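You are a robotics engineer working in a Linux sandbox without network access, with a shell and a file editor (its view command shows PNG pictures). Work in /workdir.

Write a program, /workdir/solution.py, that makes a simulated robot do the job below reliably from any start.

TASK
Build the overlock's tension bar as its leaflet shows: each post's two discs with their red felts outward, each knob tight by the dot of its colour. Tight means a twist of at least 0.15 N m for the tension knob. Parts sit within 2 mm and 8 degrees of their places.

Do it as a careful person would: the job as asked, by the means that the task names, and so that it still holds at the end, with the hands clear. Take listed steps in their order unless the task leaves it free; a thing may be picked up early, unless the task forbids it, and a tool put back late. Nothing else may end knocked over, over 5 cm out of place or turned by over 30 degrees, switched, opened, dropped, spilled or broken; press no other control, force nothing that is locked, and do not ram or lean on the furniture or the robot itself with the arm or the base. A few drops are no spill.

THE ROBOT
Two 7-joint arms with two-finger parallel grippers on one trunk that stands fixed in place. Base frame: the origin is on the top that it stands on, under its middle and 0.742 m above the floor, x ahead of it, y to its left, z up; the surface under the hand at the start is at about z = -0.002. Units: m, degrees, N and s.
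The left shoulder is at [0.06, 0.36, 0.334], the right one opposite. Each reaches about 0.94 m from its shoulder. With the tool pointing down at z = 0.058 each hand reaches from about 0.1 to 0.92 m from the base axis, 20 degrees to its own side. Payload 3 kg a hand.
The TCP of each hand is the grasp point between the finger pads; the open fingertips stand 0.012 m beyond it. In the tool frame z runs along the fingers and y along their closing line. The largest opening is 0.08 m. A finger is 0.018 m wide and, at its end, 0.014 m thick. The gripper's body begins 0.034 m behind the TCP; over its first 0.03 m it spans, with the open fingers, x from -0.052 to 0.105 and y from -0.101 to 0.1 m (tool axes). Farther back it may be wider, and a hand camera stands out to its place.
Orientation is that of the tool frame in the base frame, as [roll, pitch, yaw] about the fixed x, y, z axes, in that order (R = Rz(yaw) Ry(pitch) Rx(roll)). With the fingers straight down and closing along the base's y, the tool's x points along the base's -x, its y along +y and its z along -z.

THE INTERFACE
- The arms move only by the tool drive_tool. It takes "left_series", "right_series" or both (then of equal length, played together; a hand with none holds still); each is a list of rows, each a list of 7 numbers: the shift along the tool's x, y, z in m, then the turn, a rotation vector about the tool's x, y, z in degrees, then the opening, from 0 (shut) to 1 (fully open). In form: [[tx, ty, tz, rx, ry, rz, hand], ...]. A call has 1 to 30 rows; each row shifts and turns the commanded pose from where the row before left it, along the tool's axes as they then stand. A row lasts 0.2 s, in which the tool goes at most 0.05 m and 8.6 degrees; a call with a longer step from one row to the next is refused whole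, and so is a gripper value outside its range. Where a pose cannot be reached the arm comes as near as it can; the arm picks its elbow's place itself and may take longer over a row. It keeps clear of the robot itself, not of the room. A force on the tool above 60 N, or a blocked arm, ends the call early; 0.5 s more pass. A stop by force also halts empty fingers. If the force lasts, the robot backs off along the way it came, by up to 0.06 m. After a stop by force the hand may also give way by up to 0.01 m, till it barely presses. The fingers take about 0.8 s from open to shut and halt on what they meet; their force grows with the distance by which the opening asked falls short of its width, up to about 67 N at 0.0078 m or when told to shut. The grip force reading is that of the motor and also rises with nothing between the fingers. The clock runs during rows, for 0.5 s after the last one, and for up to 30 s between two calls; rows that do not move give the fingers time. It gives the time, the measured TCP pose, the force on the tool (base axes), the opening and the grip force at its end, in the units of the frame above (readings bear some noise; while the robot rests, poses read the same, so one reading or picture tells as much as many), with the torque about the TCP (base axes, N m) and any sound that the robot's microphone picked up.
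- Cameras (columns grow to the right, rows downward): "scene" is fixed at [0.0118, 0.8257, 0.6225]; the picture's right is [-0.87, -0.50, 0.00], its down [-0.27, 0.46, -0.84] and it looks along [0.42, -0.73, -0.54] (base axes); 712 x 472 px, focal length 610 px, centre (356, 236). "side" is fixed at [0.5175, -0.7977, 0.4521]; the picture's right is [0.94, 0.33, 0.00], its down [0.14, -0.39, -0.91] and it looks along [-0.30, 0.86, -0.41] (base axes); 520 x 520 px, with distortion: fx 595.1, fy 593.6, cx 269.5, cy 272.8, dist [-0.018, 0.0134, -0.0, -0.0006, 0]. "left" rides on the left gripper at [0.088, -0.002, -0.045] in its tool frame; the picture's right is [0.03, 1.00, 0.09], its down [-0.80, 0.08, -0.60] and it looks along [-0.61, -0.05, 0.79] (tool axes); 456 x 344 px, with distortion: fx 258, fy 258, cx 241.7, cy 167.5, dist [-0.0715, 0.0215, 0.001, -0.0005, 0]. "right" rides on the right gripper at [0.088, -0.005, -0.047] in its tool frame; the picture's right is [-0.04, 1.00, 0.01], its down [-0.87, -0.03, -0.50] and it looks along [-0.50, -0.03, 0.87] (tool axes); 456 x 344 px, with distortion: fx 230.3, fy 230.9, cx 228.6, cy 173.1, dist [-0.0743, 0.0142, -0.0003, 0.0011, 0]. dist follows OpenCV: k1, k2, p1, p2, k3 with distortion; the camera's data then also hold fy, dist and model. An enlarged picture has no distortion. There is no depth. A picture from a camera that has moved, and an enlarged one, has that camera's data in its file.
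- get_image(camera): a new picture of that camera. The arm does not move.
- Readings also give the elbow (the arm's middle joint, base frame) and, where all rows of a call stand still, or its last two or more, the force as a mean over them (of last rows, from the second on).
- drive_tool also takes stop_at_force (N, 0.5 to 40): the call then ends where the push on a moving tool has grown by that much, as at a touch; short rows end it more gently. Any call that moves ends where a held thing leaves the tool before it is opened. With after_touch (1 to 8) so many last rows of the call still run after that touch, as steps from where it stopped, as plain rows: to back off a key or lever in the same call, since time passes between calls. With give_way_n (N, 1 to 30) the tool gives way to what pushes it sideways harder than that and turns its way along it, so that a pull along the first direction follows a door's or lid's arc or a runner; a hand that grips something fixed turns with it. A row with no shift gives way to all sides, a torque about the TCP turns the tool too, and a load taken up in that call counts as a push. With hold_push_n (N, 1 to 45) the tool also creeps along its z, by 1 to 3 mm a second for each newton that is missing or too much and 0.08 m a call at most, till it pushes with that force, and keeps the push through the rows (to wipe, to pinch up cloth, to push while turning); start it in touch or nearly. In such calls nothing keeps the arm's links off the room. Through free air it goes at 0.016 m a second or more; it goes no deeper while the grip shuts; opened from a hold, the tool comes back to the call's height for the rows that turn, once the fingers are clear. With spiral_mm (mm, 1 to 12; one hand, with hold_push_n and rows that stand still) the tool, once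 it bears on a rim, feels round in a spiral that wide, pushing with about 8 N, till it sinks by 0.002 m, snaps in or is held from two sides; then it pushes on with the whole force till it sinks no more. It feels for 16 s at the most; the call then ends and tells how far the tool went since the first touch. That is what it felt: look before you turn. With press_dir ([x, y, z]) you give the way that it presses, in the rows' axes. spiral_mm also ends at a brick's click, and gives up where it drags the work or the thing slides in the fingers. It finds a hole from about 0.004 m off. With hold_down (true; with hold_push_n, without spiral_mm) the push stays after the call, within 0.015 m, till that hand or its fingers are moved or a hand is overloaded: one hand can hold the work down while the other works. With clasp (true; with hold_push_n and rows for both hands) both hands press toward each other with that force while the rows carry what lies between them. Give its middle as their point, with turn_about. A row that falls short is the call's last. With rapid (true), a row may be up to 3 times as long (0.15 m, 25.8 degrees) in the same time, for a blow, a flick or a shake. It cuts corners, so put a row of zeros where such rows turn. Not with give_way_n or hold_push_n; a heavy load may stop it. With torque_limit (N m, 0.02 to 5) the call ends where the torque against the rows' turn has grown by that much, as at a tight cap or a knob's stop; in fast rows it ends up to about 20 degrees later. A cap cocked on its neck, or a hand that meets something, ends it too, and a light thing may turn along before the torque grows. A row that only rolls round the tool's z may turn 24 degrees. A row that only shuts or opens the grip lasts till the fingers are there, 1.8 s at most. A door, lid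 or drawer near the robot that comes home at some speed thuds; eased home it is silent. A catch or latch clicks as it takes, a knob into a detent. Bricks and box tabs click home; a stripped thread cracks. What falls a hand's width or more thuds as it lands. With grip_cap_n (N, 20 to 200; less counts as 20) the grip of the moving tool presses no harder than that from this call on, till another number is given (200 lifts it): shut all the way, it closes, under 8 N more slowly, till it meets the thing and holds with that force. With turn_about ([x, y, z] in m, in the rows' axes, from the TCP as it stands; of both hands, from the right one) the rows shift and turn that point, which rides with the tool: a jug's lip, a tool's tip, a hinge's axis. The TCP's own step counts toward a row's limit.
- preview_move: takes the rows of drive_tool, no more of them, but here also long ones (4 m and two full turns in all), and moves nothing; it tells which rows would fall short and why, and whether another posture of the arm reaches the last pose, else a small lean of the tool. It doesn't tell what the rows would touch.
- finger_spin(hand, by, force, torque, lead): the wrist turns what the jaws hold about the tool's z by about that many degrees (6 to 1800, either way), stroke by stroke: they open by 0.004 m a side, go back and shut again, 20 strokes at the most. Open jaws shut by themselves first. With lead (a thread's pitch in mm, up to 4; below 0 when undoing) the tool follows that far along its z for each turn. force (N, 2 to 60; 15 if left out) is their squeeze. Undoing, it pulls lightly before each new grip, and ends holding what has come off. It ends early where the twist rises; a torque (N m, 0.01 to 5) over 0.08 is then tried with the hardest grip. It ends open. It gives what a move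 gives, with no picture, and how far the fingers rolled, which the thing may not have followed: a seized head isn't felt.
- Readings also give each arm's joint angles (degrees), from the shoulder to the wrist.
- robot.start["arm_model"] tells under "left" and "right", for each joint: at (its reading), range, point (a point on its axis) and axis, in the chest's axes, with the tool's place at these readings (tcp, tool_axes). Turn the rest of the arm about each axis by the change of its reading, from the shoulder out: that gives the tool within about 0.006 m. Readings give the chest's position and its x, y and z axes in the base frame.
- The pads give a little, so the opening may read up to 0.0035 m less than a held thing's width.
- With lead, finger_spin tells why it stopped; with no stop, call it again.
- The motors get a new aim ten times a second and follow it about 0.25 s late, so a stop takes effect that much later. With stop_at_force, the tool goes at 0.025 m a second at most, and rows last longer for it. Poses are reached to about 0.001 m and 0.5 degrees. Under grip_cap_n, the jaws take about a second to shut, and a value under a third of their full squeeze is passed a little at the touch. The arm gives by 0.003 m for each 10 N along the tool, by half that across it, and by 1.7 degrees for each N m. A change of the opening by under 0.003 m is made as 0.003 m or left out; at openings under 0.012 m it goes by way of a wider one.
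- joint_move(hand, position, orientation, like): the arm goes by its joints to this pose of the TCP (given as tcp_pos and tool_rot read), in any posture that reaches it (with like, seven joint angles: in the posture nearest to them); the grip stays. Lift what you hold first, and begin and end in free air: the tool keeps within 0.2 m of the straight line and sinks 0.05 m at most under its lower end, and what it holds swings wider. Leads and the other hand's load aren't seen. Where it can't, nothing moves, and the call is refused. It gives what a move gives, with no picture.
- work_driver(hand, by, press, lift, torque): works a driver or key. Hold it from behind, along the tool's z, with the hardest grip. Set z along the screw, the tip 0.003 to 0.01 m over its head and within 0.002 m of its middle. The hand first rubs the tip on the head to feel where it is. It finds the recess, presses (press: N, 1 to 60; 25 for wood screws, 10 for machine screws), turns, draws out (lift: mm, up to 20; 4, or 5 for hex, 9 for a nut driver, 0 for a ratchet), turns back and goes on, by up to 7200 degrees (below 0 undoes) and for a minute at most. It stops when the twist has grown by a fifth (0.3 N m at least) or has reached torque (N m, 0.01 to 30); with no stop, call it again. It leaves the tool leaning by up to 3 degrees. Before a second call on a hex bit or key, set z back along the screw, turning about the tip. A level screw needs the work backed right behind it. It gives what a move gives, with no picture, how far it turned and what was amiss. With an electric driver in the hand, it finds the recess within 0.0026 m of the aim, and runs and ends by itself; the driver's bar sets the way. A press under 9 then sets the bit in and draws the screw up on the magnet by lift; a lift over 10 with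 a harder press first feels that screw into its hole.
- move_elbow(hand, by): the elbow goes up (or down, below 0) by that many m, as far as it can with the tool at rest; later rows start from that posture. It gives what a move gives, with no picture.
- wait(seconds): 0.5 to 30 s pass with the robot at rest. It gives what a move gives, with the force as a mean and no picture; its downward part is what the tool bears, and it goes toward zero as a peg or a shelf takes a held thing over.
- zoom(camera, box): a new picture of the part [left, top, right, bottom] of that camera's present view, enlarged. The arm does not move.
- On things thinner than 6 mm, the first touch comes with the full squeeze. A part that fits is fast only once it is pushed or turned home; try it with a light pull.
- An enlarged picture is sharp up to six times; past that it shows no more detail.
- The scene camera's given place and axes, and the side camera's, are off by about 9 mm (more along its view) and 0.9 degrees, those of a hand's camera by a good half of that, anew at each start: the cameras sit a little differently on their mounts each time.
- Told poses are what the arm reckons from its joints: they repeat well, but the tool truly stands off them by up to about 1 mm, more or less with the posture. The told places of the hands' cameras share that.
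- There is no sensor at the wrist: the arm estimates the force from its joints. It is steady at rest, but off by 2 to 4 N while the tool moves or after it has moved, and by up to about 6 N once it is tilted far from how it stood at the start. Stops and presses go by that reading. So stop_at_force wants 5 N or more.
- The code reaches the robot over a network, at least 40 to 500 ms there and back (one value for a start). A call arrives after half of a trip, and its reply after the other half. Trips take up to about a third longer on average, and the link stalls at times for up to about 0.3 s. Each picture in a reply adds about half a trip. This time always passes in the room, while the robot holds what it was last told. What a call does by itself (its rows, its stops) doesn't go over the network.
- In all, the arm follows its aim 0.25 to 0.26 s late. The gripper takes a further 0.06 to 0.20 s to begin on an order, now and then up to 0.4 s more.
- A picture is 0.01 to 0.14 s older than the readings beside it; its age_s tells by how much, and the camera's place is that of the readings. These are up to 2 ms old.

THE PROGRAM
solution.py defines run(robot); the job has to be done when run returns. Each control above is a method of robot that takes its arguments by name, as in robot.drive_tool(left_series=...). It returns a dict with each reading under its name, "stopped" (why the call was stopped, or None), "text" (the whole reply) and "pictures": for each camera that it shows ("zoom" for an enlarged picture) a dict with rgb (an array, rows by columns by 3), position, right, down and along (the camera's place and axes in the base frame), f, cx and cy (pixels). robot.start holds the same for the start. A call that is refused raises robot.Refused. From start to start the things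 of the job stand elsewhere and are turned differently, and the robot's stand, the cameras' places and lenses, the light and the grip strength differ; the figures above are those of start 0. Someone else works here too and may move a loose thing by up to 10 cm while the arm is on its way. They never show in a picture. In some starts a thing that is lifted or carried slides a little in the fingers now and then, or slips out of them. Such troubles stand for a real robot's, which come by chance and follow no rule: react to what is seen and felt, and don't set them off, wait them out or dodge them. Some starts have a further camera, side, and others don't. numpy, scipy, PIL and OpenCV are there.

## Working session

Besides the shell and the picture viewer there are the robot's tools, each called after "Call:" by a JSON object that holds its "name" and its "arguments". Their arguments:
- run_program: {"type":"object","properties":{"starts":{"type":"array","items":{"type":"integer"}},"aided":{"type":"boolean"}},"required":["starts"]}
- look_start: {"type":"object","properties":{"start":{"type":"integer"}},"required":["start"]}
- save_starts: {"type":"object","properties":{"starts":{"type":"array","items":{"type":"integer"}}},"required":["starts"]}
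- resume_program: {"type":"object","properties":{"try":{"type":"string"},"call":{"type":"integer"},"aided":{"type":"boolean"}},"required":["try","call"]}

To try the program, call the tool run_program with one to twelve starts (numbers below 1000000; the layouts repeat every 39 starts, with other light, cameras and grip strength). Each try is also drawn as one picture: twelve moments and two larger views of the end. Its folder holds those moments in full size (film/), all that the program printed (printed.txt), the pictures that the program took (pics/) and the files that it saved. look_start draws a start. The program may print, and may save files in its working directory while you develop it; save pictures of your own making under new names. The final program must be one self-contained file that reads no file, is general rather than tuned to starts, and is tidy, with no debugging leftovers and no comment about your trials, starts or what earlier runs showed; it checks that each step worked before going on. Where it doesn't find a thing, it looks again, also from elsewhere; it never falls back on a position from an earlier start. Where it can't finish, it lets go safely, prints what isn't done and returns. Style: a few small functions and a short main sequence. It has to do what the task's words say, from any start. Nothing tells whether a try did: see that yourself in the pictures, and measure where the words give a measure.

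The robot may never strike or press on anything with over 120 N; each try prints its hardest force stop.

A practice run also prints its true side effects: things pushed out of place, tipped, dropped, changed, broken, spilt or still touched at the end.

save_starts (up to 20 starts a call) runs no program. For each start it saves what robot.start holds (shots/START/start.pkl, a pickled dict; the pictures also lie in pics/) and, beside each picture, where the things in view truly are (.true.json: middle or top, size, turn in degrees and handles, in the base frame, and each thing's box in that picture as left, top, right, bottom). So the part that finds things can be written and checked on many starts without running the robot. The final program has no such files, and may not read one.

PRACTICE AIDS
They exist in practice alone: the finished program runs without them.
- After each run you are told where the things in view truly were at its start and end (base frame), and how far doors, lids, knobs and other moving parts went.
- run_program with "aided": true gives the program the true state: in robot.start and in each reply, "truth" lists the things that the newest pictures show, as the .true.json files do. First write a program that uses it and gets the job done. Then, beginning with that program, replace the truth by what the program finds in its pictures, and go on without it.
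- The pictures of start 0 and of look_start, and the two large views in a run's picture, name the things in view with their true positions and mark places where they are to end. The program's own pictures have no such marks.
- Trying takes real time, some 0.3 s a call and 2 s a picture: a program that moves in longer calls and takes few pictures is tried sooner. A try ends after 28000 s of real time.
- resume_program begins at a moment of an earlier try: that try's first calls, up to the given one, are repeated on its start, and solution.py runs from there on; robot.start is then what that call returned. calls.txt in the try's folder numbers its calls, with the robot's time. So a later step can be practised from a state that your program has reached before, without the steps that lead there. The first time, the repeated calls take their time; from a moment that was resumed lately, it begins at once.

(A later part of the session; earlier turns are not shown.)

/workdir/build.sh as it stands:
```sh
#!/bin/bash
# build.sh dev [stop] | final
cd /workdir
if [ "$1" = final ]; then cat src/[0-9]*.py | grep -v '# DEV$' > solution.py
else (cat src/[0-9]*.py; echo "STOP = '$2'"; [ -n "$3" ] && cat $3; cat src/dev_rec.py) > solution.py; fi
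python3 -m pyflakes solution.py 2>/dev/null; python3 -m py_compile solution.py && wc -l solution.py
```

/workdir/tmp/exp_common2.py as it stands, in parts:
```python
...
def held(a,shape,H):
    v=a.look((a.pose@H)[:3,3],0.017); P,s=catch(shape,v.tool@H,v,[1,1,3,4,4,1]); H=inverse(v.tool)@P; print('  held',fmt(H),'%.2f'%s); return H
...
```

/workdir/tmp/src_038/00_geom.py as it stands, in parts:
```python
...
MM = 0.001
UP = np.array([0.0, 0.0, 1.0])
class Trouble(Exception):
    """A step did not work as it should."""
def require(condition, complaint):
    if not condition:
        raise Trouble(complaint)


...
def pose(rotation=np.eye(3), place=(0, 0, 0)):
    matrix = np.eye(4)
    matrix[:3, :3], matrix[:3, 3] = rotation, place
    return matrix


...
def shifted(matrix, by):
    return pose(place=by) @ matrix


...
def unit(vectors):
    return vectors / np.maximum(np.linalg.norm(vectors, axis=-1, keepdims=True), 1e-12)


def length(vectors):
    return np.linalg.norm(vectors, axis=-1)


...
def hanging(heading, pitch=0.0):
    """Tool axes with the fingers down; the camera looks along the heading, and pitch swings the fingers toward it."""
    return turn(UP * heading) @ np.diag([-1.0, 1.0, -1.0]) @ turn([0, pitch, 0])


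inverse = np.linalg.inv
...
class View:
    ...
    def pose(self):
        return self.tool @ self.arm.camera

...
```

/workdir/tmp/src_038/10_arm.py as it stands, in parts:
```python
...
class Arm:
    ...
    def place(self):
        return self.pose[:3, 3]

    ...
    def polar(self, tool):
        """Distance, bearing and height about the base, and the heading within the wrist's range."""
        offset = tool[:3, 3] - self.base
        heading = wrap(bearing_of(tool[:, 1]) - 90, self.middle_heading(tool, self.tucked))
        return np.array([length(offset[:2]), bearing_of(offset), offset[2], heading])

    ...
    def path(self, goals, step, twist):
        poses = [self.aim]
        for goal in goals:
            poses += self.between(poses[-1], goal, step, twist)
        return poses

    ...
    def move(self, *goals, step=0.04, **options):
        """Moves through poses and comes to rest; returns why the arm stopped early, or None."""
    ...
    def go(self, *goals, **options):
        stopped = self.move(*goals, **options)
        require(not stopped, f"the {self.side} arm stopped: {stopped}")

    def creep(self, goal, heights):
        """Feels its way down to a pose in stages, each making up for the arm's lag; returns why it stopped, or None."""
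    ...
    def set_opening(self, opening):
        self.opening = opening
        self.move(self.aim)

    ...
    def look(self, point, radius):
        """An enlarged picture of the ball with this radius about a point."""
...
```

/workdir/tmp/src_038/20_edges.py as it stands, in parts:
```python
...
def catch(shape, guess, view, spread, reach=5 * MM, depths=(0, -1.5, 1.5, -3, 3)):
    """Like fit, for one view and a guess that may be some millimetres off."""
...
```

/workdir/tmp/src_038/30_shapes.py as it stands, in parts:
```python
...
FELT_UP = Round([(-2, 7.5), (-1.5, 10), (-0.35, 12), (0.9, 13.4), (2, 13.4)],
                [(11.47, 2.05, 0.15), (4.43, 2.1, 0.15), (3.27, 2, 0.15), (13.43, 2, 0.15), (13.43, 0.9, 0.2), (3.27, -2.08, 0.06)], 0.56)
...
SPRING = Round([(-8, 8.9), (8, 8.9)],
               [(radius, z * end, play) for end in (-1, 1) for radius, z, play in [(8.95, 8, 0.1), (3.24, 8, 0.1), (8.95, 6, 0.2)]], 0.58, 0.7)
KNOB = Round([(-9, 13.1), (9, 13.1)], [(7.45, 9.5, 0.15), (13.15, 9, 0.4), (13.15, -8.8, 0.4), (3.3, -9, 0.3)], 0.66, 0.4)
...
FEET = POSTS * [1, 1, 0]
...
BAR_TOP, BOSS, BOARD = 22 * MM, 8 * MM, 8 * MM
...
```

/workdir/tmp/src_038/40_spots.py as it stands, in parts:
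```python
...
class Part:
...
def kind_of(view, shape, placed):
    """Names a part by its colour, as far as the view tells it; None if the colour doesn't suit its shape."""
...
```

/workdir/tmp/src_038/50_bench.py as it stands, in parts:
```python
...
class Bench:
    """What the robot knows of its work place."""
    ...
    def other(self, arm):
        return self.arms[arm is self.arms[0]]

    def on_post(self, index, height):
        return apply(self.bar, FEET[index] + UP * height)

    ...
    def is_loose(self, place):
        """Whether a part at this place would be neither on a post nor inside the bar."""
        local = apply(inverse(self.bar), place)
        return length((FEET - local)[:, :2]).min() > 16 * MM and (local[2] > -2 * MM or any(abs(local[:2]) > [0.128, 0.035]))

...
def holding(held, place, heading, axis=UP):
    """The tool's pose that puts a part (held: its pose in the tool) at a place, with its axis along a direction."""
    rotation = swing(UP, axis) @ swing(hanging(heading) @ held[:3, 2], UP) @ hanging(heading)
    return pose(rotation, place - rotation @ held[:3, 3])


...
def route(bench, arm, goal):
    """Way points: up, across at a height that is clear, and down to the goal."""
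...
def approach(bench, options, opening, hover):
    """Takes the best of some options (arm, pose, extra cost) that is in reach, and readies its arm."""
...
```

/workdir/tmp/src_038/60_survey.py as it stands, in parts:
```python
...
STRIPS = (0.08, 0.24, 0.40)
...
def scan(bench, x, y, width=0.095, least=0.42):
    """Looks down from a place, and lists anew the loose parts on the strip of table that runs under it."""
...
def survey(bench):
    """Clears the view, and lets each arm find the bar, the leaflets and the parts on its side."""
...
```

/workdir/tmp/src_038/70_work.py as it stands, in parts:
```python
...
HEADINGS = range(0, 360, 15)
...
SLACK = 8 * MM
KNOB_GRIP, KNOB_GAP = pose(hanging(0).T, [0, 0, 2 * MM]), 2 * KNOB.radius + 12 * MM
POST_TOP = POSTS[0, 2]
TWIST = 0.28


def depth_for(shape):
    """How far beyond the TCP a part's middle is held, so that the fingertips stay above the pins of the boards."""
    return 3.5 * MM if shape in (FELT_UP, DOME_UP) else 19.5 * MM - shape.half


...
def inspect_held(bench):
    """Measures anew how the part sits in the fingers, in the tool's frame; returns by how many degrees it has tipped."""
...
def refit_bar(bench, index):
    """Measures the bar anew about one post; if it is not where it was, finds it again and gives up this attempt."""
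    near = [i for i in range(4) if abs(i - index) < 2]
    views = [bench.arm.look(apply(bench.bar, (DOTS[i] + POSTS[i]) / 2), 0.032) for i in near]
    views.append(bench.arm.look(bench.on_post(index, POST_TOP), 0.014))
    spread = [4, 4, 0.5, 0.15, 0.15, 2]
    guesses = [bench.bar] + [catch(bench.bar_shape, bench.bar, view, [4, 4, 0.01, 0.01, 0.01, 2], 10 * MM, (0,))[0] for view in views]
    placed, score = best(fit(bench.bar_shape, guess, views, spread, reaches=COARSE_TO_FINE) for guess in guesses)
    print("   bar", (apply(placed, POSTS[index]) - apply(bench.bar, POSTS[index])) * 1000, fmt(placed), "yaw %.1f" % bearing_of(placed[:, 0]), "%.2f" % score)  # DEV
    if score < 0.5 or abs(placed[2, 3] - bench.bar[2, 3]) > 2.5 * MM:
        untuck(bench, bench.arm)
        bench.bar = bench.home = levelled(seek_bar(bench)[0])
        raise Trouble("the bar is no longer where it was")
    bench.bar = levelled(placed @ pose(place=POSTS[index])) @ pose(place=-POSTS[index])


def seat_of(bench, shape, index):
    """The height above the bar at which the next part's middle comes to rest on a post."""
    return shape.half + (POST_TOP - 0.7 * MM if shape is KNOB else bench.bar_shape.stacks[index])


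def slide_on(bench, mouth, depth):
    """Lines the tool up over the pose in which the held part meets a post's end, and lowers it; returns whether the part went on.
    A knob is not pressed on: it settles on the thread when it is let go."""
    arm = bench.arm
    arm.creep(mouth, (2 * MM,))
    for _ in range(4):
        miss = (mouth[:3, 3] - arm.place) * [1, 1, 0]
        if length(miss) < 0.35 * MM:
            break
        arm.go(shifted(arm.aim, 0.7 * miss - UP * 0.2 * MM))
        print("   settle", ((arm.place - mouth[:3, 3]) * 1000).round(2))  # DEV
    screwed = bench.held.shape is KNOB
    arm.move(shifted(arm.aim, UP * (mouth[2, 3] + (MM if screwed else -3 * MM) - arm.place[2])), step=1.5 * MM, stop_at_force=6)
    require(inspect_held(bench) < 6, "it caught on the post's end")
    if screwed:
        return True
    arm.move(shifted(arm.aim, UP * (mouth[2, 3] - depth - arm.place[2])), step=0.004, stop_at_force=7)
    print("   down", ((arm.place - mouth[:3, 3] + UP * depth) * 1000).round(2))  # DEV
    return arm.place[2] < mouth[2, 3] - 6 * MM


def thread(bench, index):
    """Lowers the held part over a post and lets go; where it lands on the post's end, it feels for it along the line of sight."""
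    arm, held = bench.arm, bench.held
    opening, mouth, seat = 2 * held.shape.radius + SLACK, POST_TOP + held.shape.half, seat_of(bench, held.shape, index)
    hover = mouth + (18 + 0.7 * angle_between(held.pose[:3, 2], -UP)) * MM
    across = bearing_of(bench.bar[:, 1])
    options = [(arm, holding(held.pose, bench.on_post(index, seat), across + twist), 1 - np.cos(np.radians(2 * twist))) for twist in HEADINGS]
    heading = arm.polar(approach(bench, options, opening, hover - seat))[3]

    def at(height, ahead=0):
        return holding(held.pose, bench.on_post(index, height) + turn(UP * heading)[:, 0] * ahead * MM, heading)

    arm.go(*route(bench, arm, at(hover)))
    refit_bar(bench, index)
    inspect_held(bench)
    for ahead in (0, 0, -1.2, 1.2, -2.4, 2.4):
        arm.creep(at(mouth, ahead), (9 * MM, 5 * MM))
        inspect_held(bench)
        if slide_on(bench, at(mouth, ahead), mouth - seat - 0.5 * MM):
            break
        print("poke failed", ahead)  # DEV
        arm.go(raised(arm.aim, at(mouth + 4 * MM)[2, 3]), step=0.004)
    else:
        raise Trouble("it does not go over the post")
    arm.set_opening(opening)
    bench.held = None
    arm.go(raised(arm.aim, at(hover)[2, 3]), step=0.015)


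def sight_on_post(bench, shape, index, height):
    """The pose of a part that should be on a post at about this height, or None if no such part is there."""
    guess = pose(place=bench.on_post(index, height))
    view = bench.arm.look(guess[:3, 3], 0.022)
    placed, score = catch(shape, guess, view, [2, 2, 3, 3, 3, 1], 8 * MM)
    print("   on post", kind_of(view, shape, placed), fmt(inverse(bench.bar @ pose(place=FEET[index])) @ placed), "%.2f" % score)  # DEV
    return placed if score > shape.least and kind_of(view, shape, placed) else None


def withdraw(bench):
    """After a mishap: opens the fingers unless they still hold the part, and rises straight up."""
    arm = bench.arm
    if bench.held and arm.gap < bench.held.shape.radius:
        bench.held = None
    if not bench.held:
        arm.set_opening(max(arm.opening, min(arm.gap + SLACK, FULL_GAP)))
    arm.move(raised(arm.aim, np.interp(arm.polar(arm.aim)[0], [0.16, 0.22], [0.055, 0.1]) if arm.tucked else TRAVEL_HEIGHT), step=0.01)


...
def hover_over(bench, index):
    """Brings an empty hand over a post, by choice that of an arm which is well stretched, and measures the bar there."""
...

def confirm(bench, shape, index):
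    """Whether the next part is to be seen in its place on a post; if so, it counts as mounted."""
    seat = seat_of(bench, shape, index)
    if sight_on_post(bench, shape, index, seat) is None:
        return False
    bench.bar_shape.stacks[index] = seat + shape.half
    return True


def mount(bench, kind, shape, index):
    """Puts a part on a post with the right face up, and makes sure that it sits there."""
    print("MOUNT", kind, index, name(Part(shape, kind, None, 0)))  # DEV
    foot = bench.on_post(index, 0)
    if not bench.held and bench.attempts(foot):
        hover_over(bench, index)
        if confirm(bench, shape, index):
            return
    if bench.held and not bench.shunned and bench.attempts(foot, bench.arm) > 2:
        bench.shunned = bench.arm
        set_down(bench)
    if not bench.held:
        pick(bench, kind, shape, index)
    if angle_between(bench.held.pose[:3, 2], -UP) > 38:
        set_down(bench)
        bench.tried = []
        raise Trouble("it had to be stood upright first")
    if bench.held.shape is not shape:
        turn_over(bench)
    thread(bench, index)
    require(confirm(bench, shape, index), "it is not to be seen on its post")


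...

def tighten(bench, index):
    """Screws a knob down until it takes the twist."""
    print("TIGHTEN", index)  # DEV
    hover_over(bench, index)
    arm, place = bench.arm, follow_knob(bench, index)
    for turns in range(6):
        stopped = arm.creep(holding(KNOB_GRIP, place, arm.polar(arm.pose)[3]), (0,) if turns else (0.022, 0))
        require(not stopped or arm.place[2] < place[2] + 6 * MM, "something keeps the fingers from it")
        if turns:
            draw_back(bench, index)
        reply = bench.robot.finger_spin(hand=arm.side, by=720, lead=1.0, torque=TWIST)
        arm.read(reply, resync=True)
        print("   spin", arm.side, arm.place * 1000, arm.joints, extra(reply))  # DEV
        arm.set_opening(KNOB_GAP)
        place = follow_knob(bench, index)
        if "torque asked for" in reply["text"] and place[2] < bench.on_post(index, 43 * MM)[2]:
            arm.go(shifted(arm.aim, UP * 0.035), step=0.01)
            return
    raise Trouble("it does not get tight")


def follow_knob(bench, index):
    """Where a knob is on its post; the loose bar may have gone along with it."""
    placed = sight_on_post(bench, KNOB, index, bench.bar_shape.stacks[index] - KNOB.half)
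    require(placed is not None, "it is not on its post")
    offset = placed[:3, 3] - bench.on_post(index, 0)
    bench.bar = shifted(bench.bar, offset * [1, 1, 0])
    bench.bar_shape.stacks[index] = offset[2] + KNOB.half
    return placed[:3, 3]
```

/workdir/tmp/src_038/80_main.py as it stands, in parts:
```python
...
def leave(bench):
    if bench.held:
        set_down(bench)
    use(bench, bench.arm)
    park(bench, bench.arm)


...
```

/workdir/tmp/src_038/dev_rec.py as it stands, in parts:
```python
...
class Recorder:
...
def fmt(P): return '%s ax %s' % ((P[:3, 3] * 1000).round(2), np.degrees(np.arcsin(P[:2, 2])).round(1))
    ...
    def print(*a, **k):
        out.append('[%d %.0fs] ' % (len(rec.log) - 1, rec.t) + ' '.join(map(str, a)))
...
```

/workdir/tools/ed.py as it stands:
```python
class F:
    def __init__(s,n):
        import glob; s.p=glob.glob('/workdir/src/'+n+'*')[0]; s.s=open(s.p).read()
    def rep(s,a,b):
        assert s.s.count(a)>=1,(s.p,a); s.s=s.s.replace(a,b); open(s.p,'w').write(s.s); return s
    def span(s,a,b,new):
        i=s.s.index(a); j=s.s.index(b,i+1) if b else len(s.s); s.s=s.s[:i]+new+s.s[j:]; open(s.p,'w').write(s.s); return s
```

View /workdir/tmp/a.png

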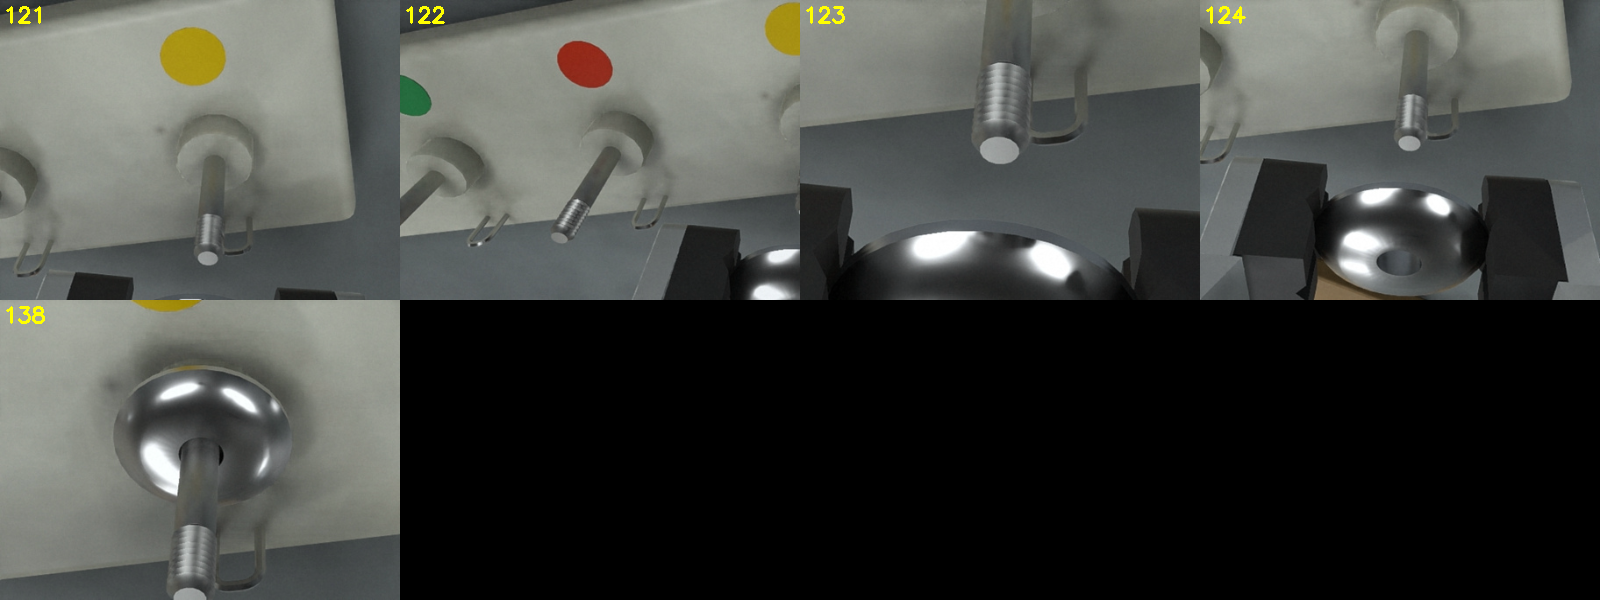

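```bash
cd /workdir && cat runs/03[2358]*/out.txt | awk '/  down \[/{gsub(/[][]/," "); d=$NF} /poke failed/{d=0} /on post/{ if (d>1.5) {sub(/^.*on post /,""); print d, $0}; d=0}' | sed 's/  */ /g' | sort -rn | head -30; python3 - <<'EOF'
import sys; sys.path.insert(0,'tools')
from ed import F
f=F('70')
f.rep('''TWIST = 0.28
''','''DROP = 2.5 * MM
TWIST = 0.28
''')
f.rep('abs(placed[2, 3] - bench.bar[2, 3]) > 2.5 * MM','abs(placed[2, 3] - bench.bar[2, 3]) > 3.5 * MM')
f.rep('''    A knob is not pressed on: it settles on the thread when it is let go."""''','''    A knob goes only as far as the thread, and a folded arm is too stiff to press it there."""''')
f.rep('''    screwed = bench.held.shape is KNOB
    arm.move(shifted(arm.aim, UP * (mouth[2, 3] + (MM if screwed else -3 * MM) - arm.place[2])), step=1.5 * MM, stop_at_force=6)
    require(inspect_held(bench) < 6, "it caught on the post's end")
    if screwed:
''','''    lead_in = -0.5 * MM if bench.held.shape is KNOB and arm.joints[3] > 152 else 3 * MM
    arm.move(shifted(arm.aim, UP * (mouth[2, 3] - lead_in - arm.place[2])), step=1.5 * MM, stop_at_force=6)
    require(inspect_held(bench) < 6, "it caught on the post's end")
    if bench.held.shape is KNOB:
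''')
f.rep('''    opening, mouth, seat = 2 * held.shape.radius + SLACK, POST_TOP + held.shape.half, seat_of(bench, held.shape, index)
''','''    opening, mouth, release = 2 * held.shape.radius + SLACK, POST_TOP + held.shape.half, seat_of(bench, held.shape, index) + DROP
''')
f.rep('holding(held.pose, bench.on_post(index, seat), across','holding(held.pose, bench.on_post(index, release), across').rep('hover - seat))[3]','hover - release))[3]').rep('mouth - seat - 0.5 * MM','mouth - release')
f.span('def sight_on_post(','def withdraw(','''def sight_on_post(bench, shape, index, height):
    """The part of this shape that is on a post at about this height, or None."""
    guess = pose(place=bench.on_post(index, height))
    view = bench.arm.look(guess[:3, 3], 0.022)
    placed, score = catch(shape, guess, view, [2, 2, 3, 3, 3, 1], 8 * MM)
    kind = kind_of(view, shape, placed)
    print("   on post", kind, fmt(inverse(bench.bar @ pose(place=FEET[index])) @ placed), "%.2f" % score)  # DEV
    return Part(shape, kind, placed, score) if score > shape.least and kind else None


''')
f.span('def confirm(','def mount(','''def confirm(bench, shape, index):
    """Whether the next part is to be seen in its place on a post; a knob that only perches on the post's end counts as loose."""
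    seat = seat_of(bench, shape, index)
    part = sight_on_post(bench, shape, index, seat)
    bench.parts = [other for other in bench.parts if bench.is_loose(other.place)]
    if part and shape is KNOB and length((part.place - bench.on_post(index, 0))[:2]) > 2 * MM:
        bench.parts.append(part)
        return False
    if part:
        bench.bar_shape.stacks[index] = seat + shape.half
    return bool(part)


''')
f.rep('require(confirm(bench, shape, index), "it is not to be seen on its post")','require(confirm(bench, shape, index), "it does not sit on its post")')
f.span('def tighten(','''        stopped = arm.creep(holding(KNOB_GRIP''','''def follow_knob(bench, index):
    """Where a knob is on its post, or None; the loose bar may have gone along with it."""
    knob = sight_on_post(bench, KNOB, index, bench.bar_shape.stacks[index] - KNOB.half)
    if knob:
        offset = knob.place - bench.on_post(index, 0)
        bench.bar = shifted(bench.bar, offset * [1, 1, 0])
        bench.bar_shape.stacks[index] = offset[2] + KNOB.half
    return knob


def tighten(bench, kind, index):
    """Screws a knob down until it takes the twist; one that has come off is put on again first."""
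    print("TIGHTEN", index)  # DEV
    if bench.bar_shape.stacks[index] < POST_TOP:
        mount(bench, kind, KNOB, index)
    hover_over(bench, index)
    arm, knob = bench.arm, follow_knob(bench, index)
    if not knob:
        bench.bar_shape.stacks[index] = BOSS + 4 * FELT_UP.half + 2 * SPRING.half
        raise Trouble("it has come off")
    for turns in range(6):
''')
f.rep('holding(KNOB_GRIP, place, arm.polar','holding(KNOB_GRIP, knob.place, arm.polar').rep('arm.place[2] < place[2] + 6 * MM','arm.place[2] < knob.place[2] + 6 * MM')
f.span('''        place = follow_knob(bench, index)
''',None,'''        knob = follow_knob(bench, index)
        require(knob, "it got away from the fingers")
        if "torque asked for" in reply["text"] and knob.place[2] < bench.on_post(index, 43 * MM)[2]:
            arm.go(shifted(arm.aim, UP * 0.035), step=0.01)
            return
    raise Trouble("it does not get tight")
''')
f.rep('def depth_for(','''def slide_board(bench, base):
    """Where a part lies too close to an arm's base to be taken, slides its board out a little with the shut fingertips."""
    places = np.array([part.place for part in bench.parts]).reshape(-1, 3) * [1, 1, 0]
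    if length(places - base).min(initial=1) > 0.155:
        return
    nearest = places[length(places - base).argmin()]
    way = unit(nearest - base) * min(0.17 - length(nearest - base), 0.035)
    offsets = np.mgrid[-30:31:10, -30:31:10, 0:1].reshape(3, -1).T * MM
    around = places[length(places - nearest) < 0.19].mean(0) + offsets
    spot = around[(np.minimum(length(around[:, None] - places).min(1), 0.04) - 0.3 * length(offsets)).argmax()]
    tools = [pose(hanging(heading), spot + UP * (bench.table + BOARD + 9 * MM)) for heading in HEADINGS]
    tool = approach(bench, [(arm, tool, 0) for arm in bench.arms for tool in tools], 0, 0.04)
    arm = bench.arm
    arm.opening = 0
    arm.go(*route(bench, arm, shifted(tool, UP * 0.04)))
    arm.creep(tool, (0.008, 0))
    print("SLIDE", spot, way, (arm.place[2] - bench.table) * 1000, arm.joints)  # DEV
    if abs(arm.place[2] - 12 * MM - bench.table - BOARD) < 3.5 * MM:
        arm.move(shifted(arm.aim, UP * -3 * MM), shifted(arm.aim, way - UP * 3 * MM), step=1.5 * MM)
    print("SLID", (arm.place[2] - bench.table) * 1000, bench.robot.last[arm.side + "_wrist_force"])  # DEV
    arm.go(shifted(arm.aim, UP * 0.04), step=0.01)
    for y in STRIPS:
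        scan(bench, 0.3, y * np.sign(base[1]))


def depth_for(''')
EOF
cat > tmp/exp_slide.py <<'EOF'
def run(robot):
    bench = Bench(robot); survey(bench)
    for arm in bench.arms:
        print("D", min(length((p.place - arm.base)[:2]) for p in bench.parts), len(bench.parts))
        slide_board(bench, arm.base)
        print("D", min(length((p.place - arm.base)[:2]) for p in bench.parts), len(bench.parts))
    leave(bench); print("DONE")
EOF
./build.sh dev x tmp/exp_slide.py
```

```text
7.79 disc [ 0.01 -0.04 14. ] ax [ 0.2 -0.1] 0.87
7.22 disc [ 0.1 0.02 14.21] ax [-0. 0.1] 0.86
6.86 disc [-0.01 -0.61 13.75] ax [-0. 0.] 0.90
5.92 disc [ 0.64 0.01 13.97] ax [ 0. -0.1] 0.90
5.6 disc [-0.06 0.46 13.78] ax [ 0.1 -0.2] 0.83
5.54 disc [-0.27 0.32 14.05] ax [ 0.2 -0.3] 0.84
5.54 disc [ 0.65 -0.37 13.68] ax [0.1 0.1] 0.87
5.49 disc [ 0.49 -0.12 14.14] ax [-0. 0.2] 0.87
5.35 disc [-0.28 0.26 13.98] ax [0. 0.] 0.90
5.33 disc [ 0.27 0.09 13.52] ax [-0. -0.2] 0.90
5.28 disc [-0.1 0.11 13.98] ax [-0. 0.1] 0.86
5.24 disc [-0.23 0.19 13.92] ax [ 0. -0.2] 0.89
5.21 disc [ 0.35 -0.47 14.03] ax [-0. -0.] 0.90
5.17 disc [-0.11 0. 13.79] ax [-0. -0.2] 0.88
5.17 disc [ 0.26 0.35 14.04] ax [-0.2 0.5] 0.88
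5.15 disc [ 0.21 0.28 13.99] ax [-0. 0.1] 0.86
5.01 disc [-0.05 -0.42 14. ] ax [0. 0.3] 0.86
5.01 disc [-0.04 -0.38 13.69] ax [0. 0.1] 0.82
4.9 disc [ 0.53 0.35 13.84] ax [ 0. -0.1] 0.90
4.84 disc [-0.24 0.07 13.89] ax [ 0.1 -0.2] 0.88
4.8 disc [-0.56 0.33 13.9 ] ax [-0.1 0.1] 0.83
4.74 disc [ 0.42 0.31 13.94] ax [0.1 0.1] 0.87
4.7 disc [-0.09 -0.47 14.16] ax [ 0.1 -0.1] 0.80
4.67 disc [ 0.12 0.15 14.07] ax [-0. 0.] 0.88
4.64 disc [-0.57 -0.07 14.05] ax [-0. -0.] 0.90
4.63 disc [ 0.31 0.51 13.82] ax [0. 0.2] 0.90
4.61 disc [ 0.78 -0.29 14.08] ax [-0. -0.1] 0.86
4.56 disc [ 0.62 -0.17 13.97] ax [-0.1 0.2] 0.86
4.53 disc [ 0.28 0.26 14. ] ax [-0.3 0.4] 0.87
4.53 disc [ 0.18 0.25 13.95] ax [0.1 0.2] 0.90
1484 solution.py
```

Call:
{"name": "run_program", "arguments": {"starts": [86,14,7,19,2], "aided": true}}

```text
start 86: the program ran to its end; ended at 155 s after 152 calls; force stops 0; side effects: none; picture: runs/040_start86/film.png
truly, at the start (base frame, m): tension bar middle [0.211, 0.11, 0.027], turned -82.0 degrees; tension disc middle [0.216, 0.483, 0.015], turned 68.0 degrees; tension disc middle [0.303, 0.465, 0.015], turned -105.0 degrees; needle spring middle [0.264, -0.286, 0.012], turned -75.0 degrees; tension disc middle [0.293, 0.414, 0.015], turned 83.0 degrees; tension disc middle [0.205, 0.432, 0.015], turned 94.0 degrees; needle spring middle [0.361, -0.248, 0.012], turned 161.0 degrees; tension disc middle [0.194, 0.381, 0.015], turned -110.0 degrees; tension disc middle [0.282, 0.363, 0.015], turned 83.0 degrees; looper spring middle [0.263, -0.204, 0.012], turned 105.0 degrees; tension disc middle [0.271, 0.311, 0.015], turned -128.0 degrees; tension disc middle [0.183, 0.33, 0.015], turned 69.0 degrees; looper spring middle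 [0.258, -0.143, 0.012], turned 63.0 degrees; tension knob middle [0.435, -0.24, 0.014], turned 141.0 degrees; tension knob middle [0.441, -0.097, 0.006], turned -89.0 degrees; tension knob middle [0.424, -0.284, 0.014], turned 87.0 degrees
truly, at the end (base frame, m): tension bar middle [0.211, 0.11, 0.027], turned -82.0 degrees; tension disc middle [0.25, 0.474, 0.015], turned 67.0 degrees; tension disc middle [0.337, 0.455, 0.015], turned -105.0 degrees; needle spring middle [0.264, -0.286, 0.012], turned -75.0 degrees; tension disc middle [0.326, 0.404, 0.015], turned 83.0 degrees; tension disc middle [0.238, 0.423, 0.015], turned 94.0 degrees; needle spring middle [0.361, -0.248, 0.012], turned 161.0 degrees; tension disc middle [0.227, 0.372, 0.015], turned -110.0 degrees; tension disc middle [0.315, 0.353, 0.015], turned 82.0 degrees; looper spring middle [0.263, -0.204, 0.012], turned 105.0 degrees; tension disc middle [0.304, 0.302, 0.015], turned -129.0 degrees; tension disc middle [0.216, 0.321, 0.015], turned 68.0 degrees; looper spring middle [0.258, -0.143, 0.012], turned 63.0 degrees; tension knob middle [0.435, -0.24, 0.014], turned 141.0 degrees; tension knob middle [0.441, -0.097, 0.006], turned -89.0 degrees; tension knob middle [0.424, -0.284, 0.014], turned 87.0 degrees
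real 173 s [152 155s] DONE

start 14: the program ran to its end; ended at 146 s after 141 calls; force stops 0; side effects: none; picture: runs/040_start14/film.png
truly, at the start (base frame, m): tension bar middle [0.217, -0.094, 0.028], turned -179.0 degrees; tension disc middle [0.203, 0.346, 0.017], turned 71.0 degrees; tension disc middle [0.293, 0.343, 0.017], turned -81.0 degrees; needle spring middle [0.168, -0.209, 0.014], turned -138.0 degrees; tension disc middle [0.291, 0.291, 0.017], turned -107.0 degrees; tension disc middle [0.201, 0.294, 0.017], turned -103.0 degrees; needle spring middle [0.197, -0.232, 0.014], turned -74.0 degrees; tension disc middle [0.199, 0.242, 0.017], turned 77.0 degrees; tension disc middle [0.289, 0.239, 0.017], turned -64.0 degrees; looper spring middle [0.321, -0.187, 0.014], turned 151.0 degrees; tension disc middle [0.288, 0.187, 0.017], turned -96.0 degrees; tension disc middle [0.197, 0.19, 0.017], turned -95.0 degrees; looper spring middle [0.297, -0.25, 0.014], turned 11.0 degrees; tension knob middle [0.357, -0.23, 0.015], turned 40.0 degrees; tension knob middle [0.282, -0.213, 0.015], turned -133.0 degrees; tension knob middle [0.309, -0.349, 0.015], turned 134.0 degrees
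truly, at the end (base frame, m): tension bar middle [0.217, -0.094, 0.028], turned -179.0 degrees; tension disc middle [0.228, 0.345, 0.017], turned 71.0 degrees; tension disc middle [0.318, 0.342, 0.017], turned -81.0 degrees; needle spring middle [0.168, -0.209, 0.014], turned -138.0 degrees; tension disc middle [0.316, 0.29, 0.017], turned -107.0 degrees; tension disc middle [0.226, 0.293, 0.017], turned -103.0 degrees; needle spring middle [0.197, -0.232, 0.014], turned -74.0 degrees; tension disc middle [0.225, 0.241, 0.017], turned 77.0 degrees; tension disc middle [0.314, 0.237, 0.017], turned -64.0 degrees; looper spring middle [0.321, -0.187, 0.014], turned 151.0 degrees; tension disc middle [0.314, 0.186, 0.017], turned -96.0 degrees; tension disc middle [0.223, 0.189, 0.017], turned -95.0 degrees; looper spring middle [0.297, -0.25, 0.014], turned 11.0 degrees; tension knob middle [0.357, -0.23, 0.015], turned 40.0 degrees; tension knob middle [0.282, -0.213, 0.015], turned -133.0 degrees; tension knob middle [0.309, -0.349, 0.015], turned 134.0 degrees
real 158 s [141 146s] DONE

start 7: the program ran to its end; ended at 150 s after 147 calls; force stops 0; side effects: none; picture: runs/040_start7/film.png
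truly, at the start (base frame, m): tension bar middle [0.249, 0.087, 0.024], turned -83.0 degrees; tension disc middle [0.236, 0.466, 0.013], turned 62.0 degrees; tension disc middle [0.324, 0.444, 0.013], turned 83.0 degrees; needle spring middle [0.302, -0.179, 0.01], turned -63.0 degrees; tension disc middle [0.311, 0.394, 0.013], turned 98.0 degrees; tension disc middle [0.223, 0.416, 0.013], turned -123.0 degrees; needle spring middle [0.317, -0.088, 0.002], turned -90.0 degrees; tension disc middle [0.21, 0.366, 0.013], turned 65.0 degrees; tension disc middle [0.297, 0.343, 0.013], turned 86.0 degrees; looper spring middle [0.272, -0.103, 0.002], turned -107.0 degrees; tension disc middle [0.283, 0.293, 0.013], turned 67.0 degrees; tension disc middle [0.196, 0.316, 0.013], turned -108.0 degrees; looper spring middle [0.405, -0.149, 0.01], turned 27.0 degrees; tension knob middle [0.445, -0.123, 0.011], turned -54.0 degrees; tension knob middle [0.345, -0.146, 0.011], turned 3.0 degrees; tension knob middle [0.452, -0.286, 0.011], turned -138.0 degrees
truly, at the end (base frame, m): tension bar middle [0.249, 0.087, 0.024], turned -83.0 degrees; tension disc middle [0.258, 0.458, 0.013], turned 64.0 degrees; tension disc middle [0.346, 0.438, 0.013], turned 85.0 degrees; needle spring middle [0.302, -0.179, 0.01], turned -63.0 degrees; tension disc middle [0.334, 0.388, 0.013], turned 100.0 degrees; tension disc middle [0.246, 0.407, 0.013], turned -121.0 degrees; needle spring middle [0.317, -0.088, 0.002], turned -90.0 degrees; tension disc middle [0.234, 0.357, 0.013], turned 67.0 degrees; tension disc middle [0.322, 0.337, 0.013], turned 88.0 degrees; looper spring middle [0.272, -0.103, 0.002], turned -107.0 degrees; tension disc middle [0.31, 0.286, 0.013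], turned 69.0 degrees; tension disc middle [0.222, 0.306, 0.013], turned -106.0 degrees; looper spring middle [0.405, -0.149, 0.01], turned 27.0 degrees; tension knob middle [0.445, -0.123, 0.011], turned -54.0 degrees; tension knob middle [0.345, -0.146, 0.011], turned 3.0 degrees; tension knob middle [0.452, -0.286, 0.011], turned -138.0 degrees
real 166 s [147 150s] DONE

start 19: the program ran to its end; ended at 169 s after 138 calls; force stops 0; side effects: none; picture: runs/040_start19/film.png
truly, at the start (base frame, m): tension bar middle [0.25, 0.023, 0.021], turned 71.0 degrees; tension disc middle [0.24, 0.398, 0.01], turned -77.0 degrees; tension disc middle [0.33, 0.393, 0.01], turned 73.0 degrees; needle spring middle [0.271, -0.256, 0.007], turned 81.0 degrees; tension disc middle [0.326, 0.34, 0.01], turned 70.0 degrees; tension disc middle [0.237, 0.346, 0.01], turned -110.0 degrees; needle spring middle [0.184, -0.283, 0.007], turned -88.0 degrees; tension disc middle [0.233, 0.294, 0.01], turned 96.0 degrees; tension disc middle [0.324, 0.288, 0.01], turned 74.0 degrees; looper spring middle [0.219, -0.163, 0.007], turned -17.0 degrees; tension disc middle [0.321, 0.236, 0.01], turned 93.0 degrees; tension disc middle [0.231, 0.242, 0.01], turned 67.0 degrees; looper spring middle [0.161, -0.149, -0.001], turned -91.0 degrees; tension knob middle [0.323, -0.281, 0.008], turned 26.0 degrees; tension knob middle [0.339, -0.244, 0.008], turned -46.0 degrees; tension knob middle [0.296, -0.377, 0.005], turned 68.0 degrees
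truly, at the end (base frame, m): tension bar middle [0.25, 0.023, 0.021], turned 71.0 degrees; tension disc middle [0.24, 0.398, 0.01], turned -77.0 degrees; tension disc middle [0.33, 0.393, 0.01], turned 73.0 degrees; needle spring middle [0.291, -0.244, 0.007], turned 81.0 degrees; tension disc middle [0.326, 0.34, 0.01], turned 70.0 degrees; tension disc middle [0.237, 0.346, 0.01], turned -110.0 degrees; needle spring middle [0.204, -0.271, 0.007], turned -88.0 degrees; tension disc middle [0.233, 0.294, 0.01], turned 96.0 degrees; tension disc middle [0.324, 0.288, 0.01], turned 74.0 degrees; looper spring middle [0.239, -0.151, 0.007], turned -17.0 degrees; tension disc middle [0.321, 0.236, 0.01], turned 93.0 degrees; tension disc middle [0.231, 0.242, 0.01], turned 67.0 degrees; looper spring middle [0.161, -0.149, -0.001], turned -91.0 degrees; tension knob middle [0.343, -0.269, 0.008], turned 26.0 degrees; tension knob middle [0.359, -0.232, 0.008], turned -46.0 degrees; tension knob middle [0.298, -0.374, 0.0], turned 62.0 degrees
real 158 s [138 169s] DONE

start 2: the program ran to its end; ended at 134 s after 112 calls; force stops 0; side effects: none; picture: runs/040_start2/film.png
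truly, at the start (base frame, m): tension bar middle [0.264, 0.065, 0.024], turned -10.0 degrees; tension disc middle [0.347, -0.141, 0.013], turned -69.0 degrees; tension disc middle [0.432, -0.114, 0.013], turned -78.0 degrees; needle spring middle [0.3, 0.398, 0.01], turned 50.0 degrees; tension disc middle [0.449, -0.163, 0.013], turned 121.0 degrees; tension disc middle [0.363, -0.191, 0.013], turned -68.0 degrees; needle spring middle [0.249, 0.416, 0.01], turned -152.0 degrees; tension disc middle [0.379, -0.24, 0.013], turned 113.0 degrees; tension disc middle [0.465, -0.212, 0.013], turned -71.0 degrees; looper spring middle [0.238, 0.262, 0.01], turned 171.0 degrees; tension disc middle [0.481, -0.262, 0.013], turned 103.0 degrees; tension disc middle [0.396, -0.29, 0.013], turned 128.0 degrees; looper spring middle [0.198, 0.292, 0.01], turned -159.0 degrees; tension knob middle [0.251, 0.369, 0.011], turned -5.0 degrees; tension knob middle [0.294, 0.453, 0.011], turned -43.0 degrees; tension knob middle [0.468, -0.286, 0.011], turned 119.0 degrees
truly, at the end (base frame, m): tension bar middle [0.264, 0.065, 0.024], turned -10.0 degrees; tension disc middle [0.347, -0.141, 0.013], turned -69.0 degrees; tension disc middle [0.432, -0.114, 0.013], turned -78.0 degrees; needle spring middle [0.3, 0.398, 0.01], turned 50.0 degrees; tension disc middle [0.449, -0.163, 0.013], turned 121.0 degrees; tension disc middle [0.363, -0.191, 0.013], turned -68.0 degrees; needle spring middle [0.249, 0.416, 0.01], turned -152.0 degrees; tension disc middle [0.379, -0.24, 0.013], turned 113.0 degrees; tension disc middle [0.465, -0.212, 0.013], turned -71.0 degrees; looper spring middle [0.238, 0.262, 0.01], turned 171.0 degrees; tension disc middle [0.481, -0.262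, 0.013], turned 103.0 degrees; tension disc middle [0.396, -0.29, 0.013], turned 128.0 degrees; looper spring middle [0.198, 0.292, 0.01], turned -159.0 degrees; tension knob middle [0.251, 0.369, 0.011], turned -5.0 degrees; tension knob middle [0.294, 0.453, 0.011], turned -43.0 degrees; tension knob middle [0.468, -0.286, 0.011], turned 119.0 degrees
real 108 s [112 134s] DONE
```

```bash
cd /workdir && for r in runs/040*; do echo $r; grep " D \|SLID\|option\|stop\|Error" $r/out.txt | sed 's/  */ /g' | cut -c1-150; done
```

```text
runs/040_start14
[114 98s] D 0.14304390568473854 16
[115 98s] option right cost 0.6 (best 0.6) reach 0.65 lean 0 room 8.7 [ 0.6536 73.5549 0.0152 135. ]
[119 113s] SLIDE [0.245 0.2669 0. ] [ 0.0268 -0.0026 0. ] 19.596966354951974 [ 37.9 56.3 39.8 97.4 -48.5 45.1 -33.8]
[120 118s] SLID 19.696966354951975 [-4.3, 0.8, 12.7]
[140 141s] D 0.16848413012249316 16
[140 141s] D 0.18515856508804537 16
[140 141s] D 0.18515856508804537 16
runs/040_start19
[106 111s] D 0.1771957233439787 16
[106 111s] D 0.1771957233439787 16
[106 111s] D 0.1462344008690879 16
[108 116s] option left cost 0.1 (best 0.1) reach 0.61 lean 0 room 12.8 [ 0.6136 -71.9552 0.0081 -90. ]
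[112 130s] stop: stopped in row 5 (left hand): the force on the tool changed by as much as was asked; the commanded pose now lies on the row's line, a
[112 130s] SLIDE [ 0.2501 -0.2235 0. ] [0.0203 0.0124 0. ] 20.210958158667108 [ 62.1 41.9 9.4 110. -13. 29. -9.5]
[113 135s] SLID 20.110958158667113 [-2.1, -3.0, 7.0]
[137 166s] D 0.16960859621322413 16
runs/040_start2
[111 126s] D 0.15557857429227412 16
[111 126s] D 0.15557857429227412 16
[111 126s] D 0.34232732066382465 16
[111 126s] D 0.34232732066382465 16
runs/040_start7
[115 95s] D 0.14332601126420225 16
[116 95s] option right cost 2.7 (best 2.7) reach 0.77 lean 0 room 9.9 [ 0.7666 74.8834 0.0107 180. ]
[120 112s] SLIDE [0.2598 0.38 0. ] [ 0.0254 -0.0082 0. ] 20.11265666311382 [ 52.2 75.2 41.3 57.8 -46.6 61.4 -88.1]
[121 116s] SLID 20.31265666311382 [-2.4, -0.4, 7.1]
[146 144s] D 0.17135959470381262 16
[146 144s] D 0.30306268415159027 16
[146 144s] D 0.30306268415159027 16
runs/040_start86
[116 94s] D 0.12677368653828333 16
[121 112s] option left cost 3.0 (best 3.0) reach 0.19 lean 0 room 15.9 [ 0.1872 11.3354 0.0126 -180. ]
[124 118s] stop: stopped in row 5 (left hand): the force on the tool changed by as much as was asked; the commanded pose now lies on the row's line, a
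[124 118s] SLIDE [0.2435 0.3969 0. ] [ 0.034 -0.0084 0. ] 21.152573296911637 [ -30.1 17.9 2.2 163.4 -142.8 1.4 -64.9]
[125 124s] SLID 20.652573296911637 [-2.6, 2.5, 10.8]
[151 150s] D 0.16111561202323268 16
[151 150s] D 0.21628689598968337 16
[151 150s] D 0.21628689598968337 16
```

```bash
cd /workdir && python3 - <<'EOF'
import sys; sys.path.insert(0,'tools')
from ed import F
F('70').rep('min(initial=1) > 0.155','min(initial=1) > 0.16')
f=F('80')
f.rep('tighten, index','tighten, kind, index')
f.rep('''        while steps:
''','''        for arm in bench.arms:
            with suppress(Trouble):
                slide_board(bench, arm.base)
        while steps:
''')
EOF
cat > tmp/exp_fault.py <<'EOF'
_slide_on, _tighten, _refit, _state = slide_on, tighten, refit_bar, {}
def slide_on(bench, mouth, depth):
    arm = bench.arm
    if bench.held.kind == "yellow knob" and 'perch' not in _state:
        _state['perch'] = 1; print("! FAULT perch")
        arm.creep(mouth @ pose(place=[0, 2.6 * MM, 0]), (2 * MM, 0.3 * MM)); return True
    return _slide_on(bench, mouth, depth)
def tighten(bench, kind, index):
    if index == 1 and 'off' not in _state:
        _state['off'] = 1; print("! FAULT off")
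        hover_over(bench, index); arm, knob = bench.arm, follow_knob(bench, index)
        arm.creep(holding(KNOB_GRIP, knob.place + UP * 5 * MM, arm.polar(arm.pose)[3]), (0.02, 0)); arm.set_opening(0)
        arm.move(shifted(arm.aim, UP * 0.006), shifted(arm.aim, UP * 0.006 + bench.bar[:3, :3] @ [0.028, -0.012, 0]), step=0.004); arm.set_opening(0.04)
        arm.move(shifted(arm.aim, UP * 0.04))
    return _tighten(bench, kind, index)
def refit_bar(bench, index):
    if bench.held and bench.held.shape is SPRING and index == 2 and _state.setdefault('arm', bench.arm) is bench.arm and _state.get('n', 0) < 5:
        _state['n'] = _state.get('n', 0) + 1; raise Trouble("FAULT arm")
    return _refit(bench, index)
EOF
./build.sh dev x tmp/exp_fault.py; rm -rf tmp/src_041; cp -r src tmp/src_041
```

```text
1499 solution.py
```

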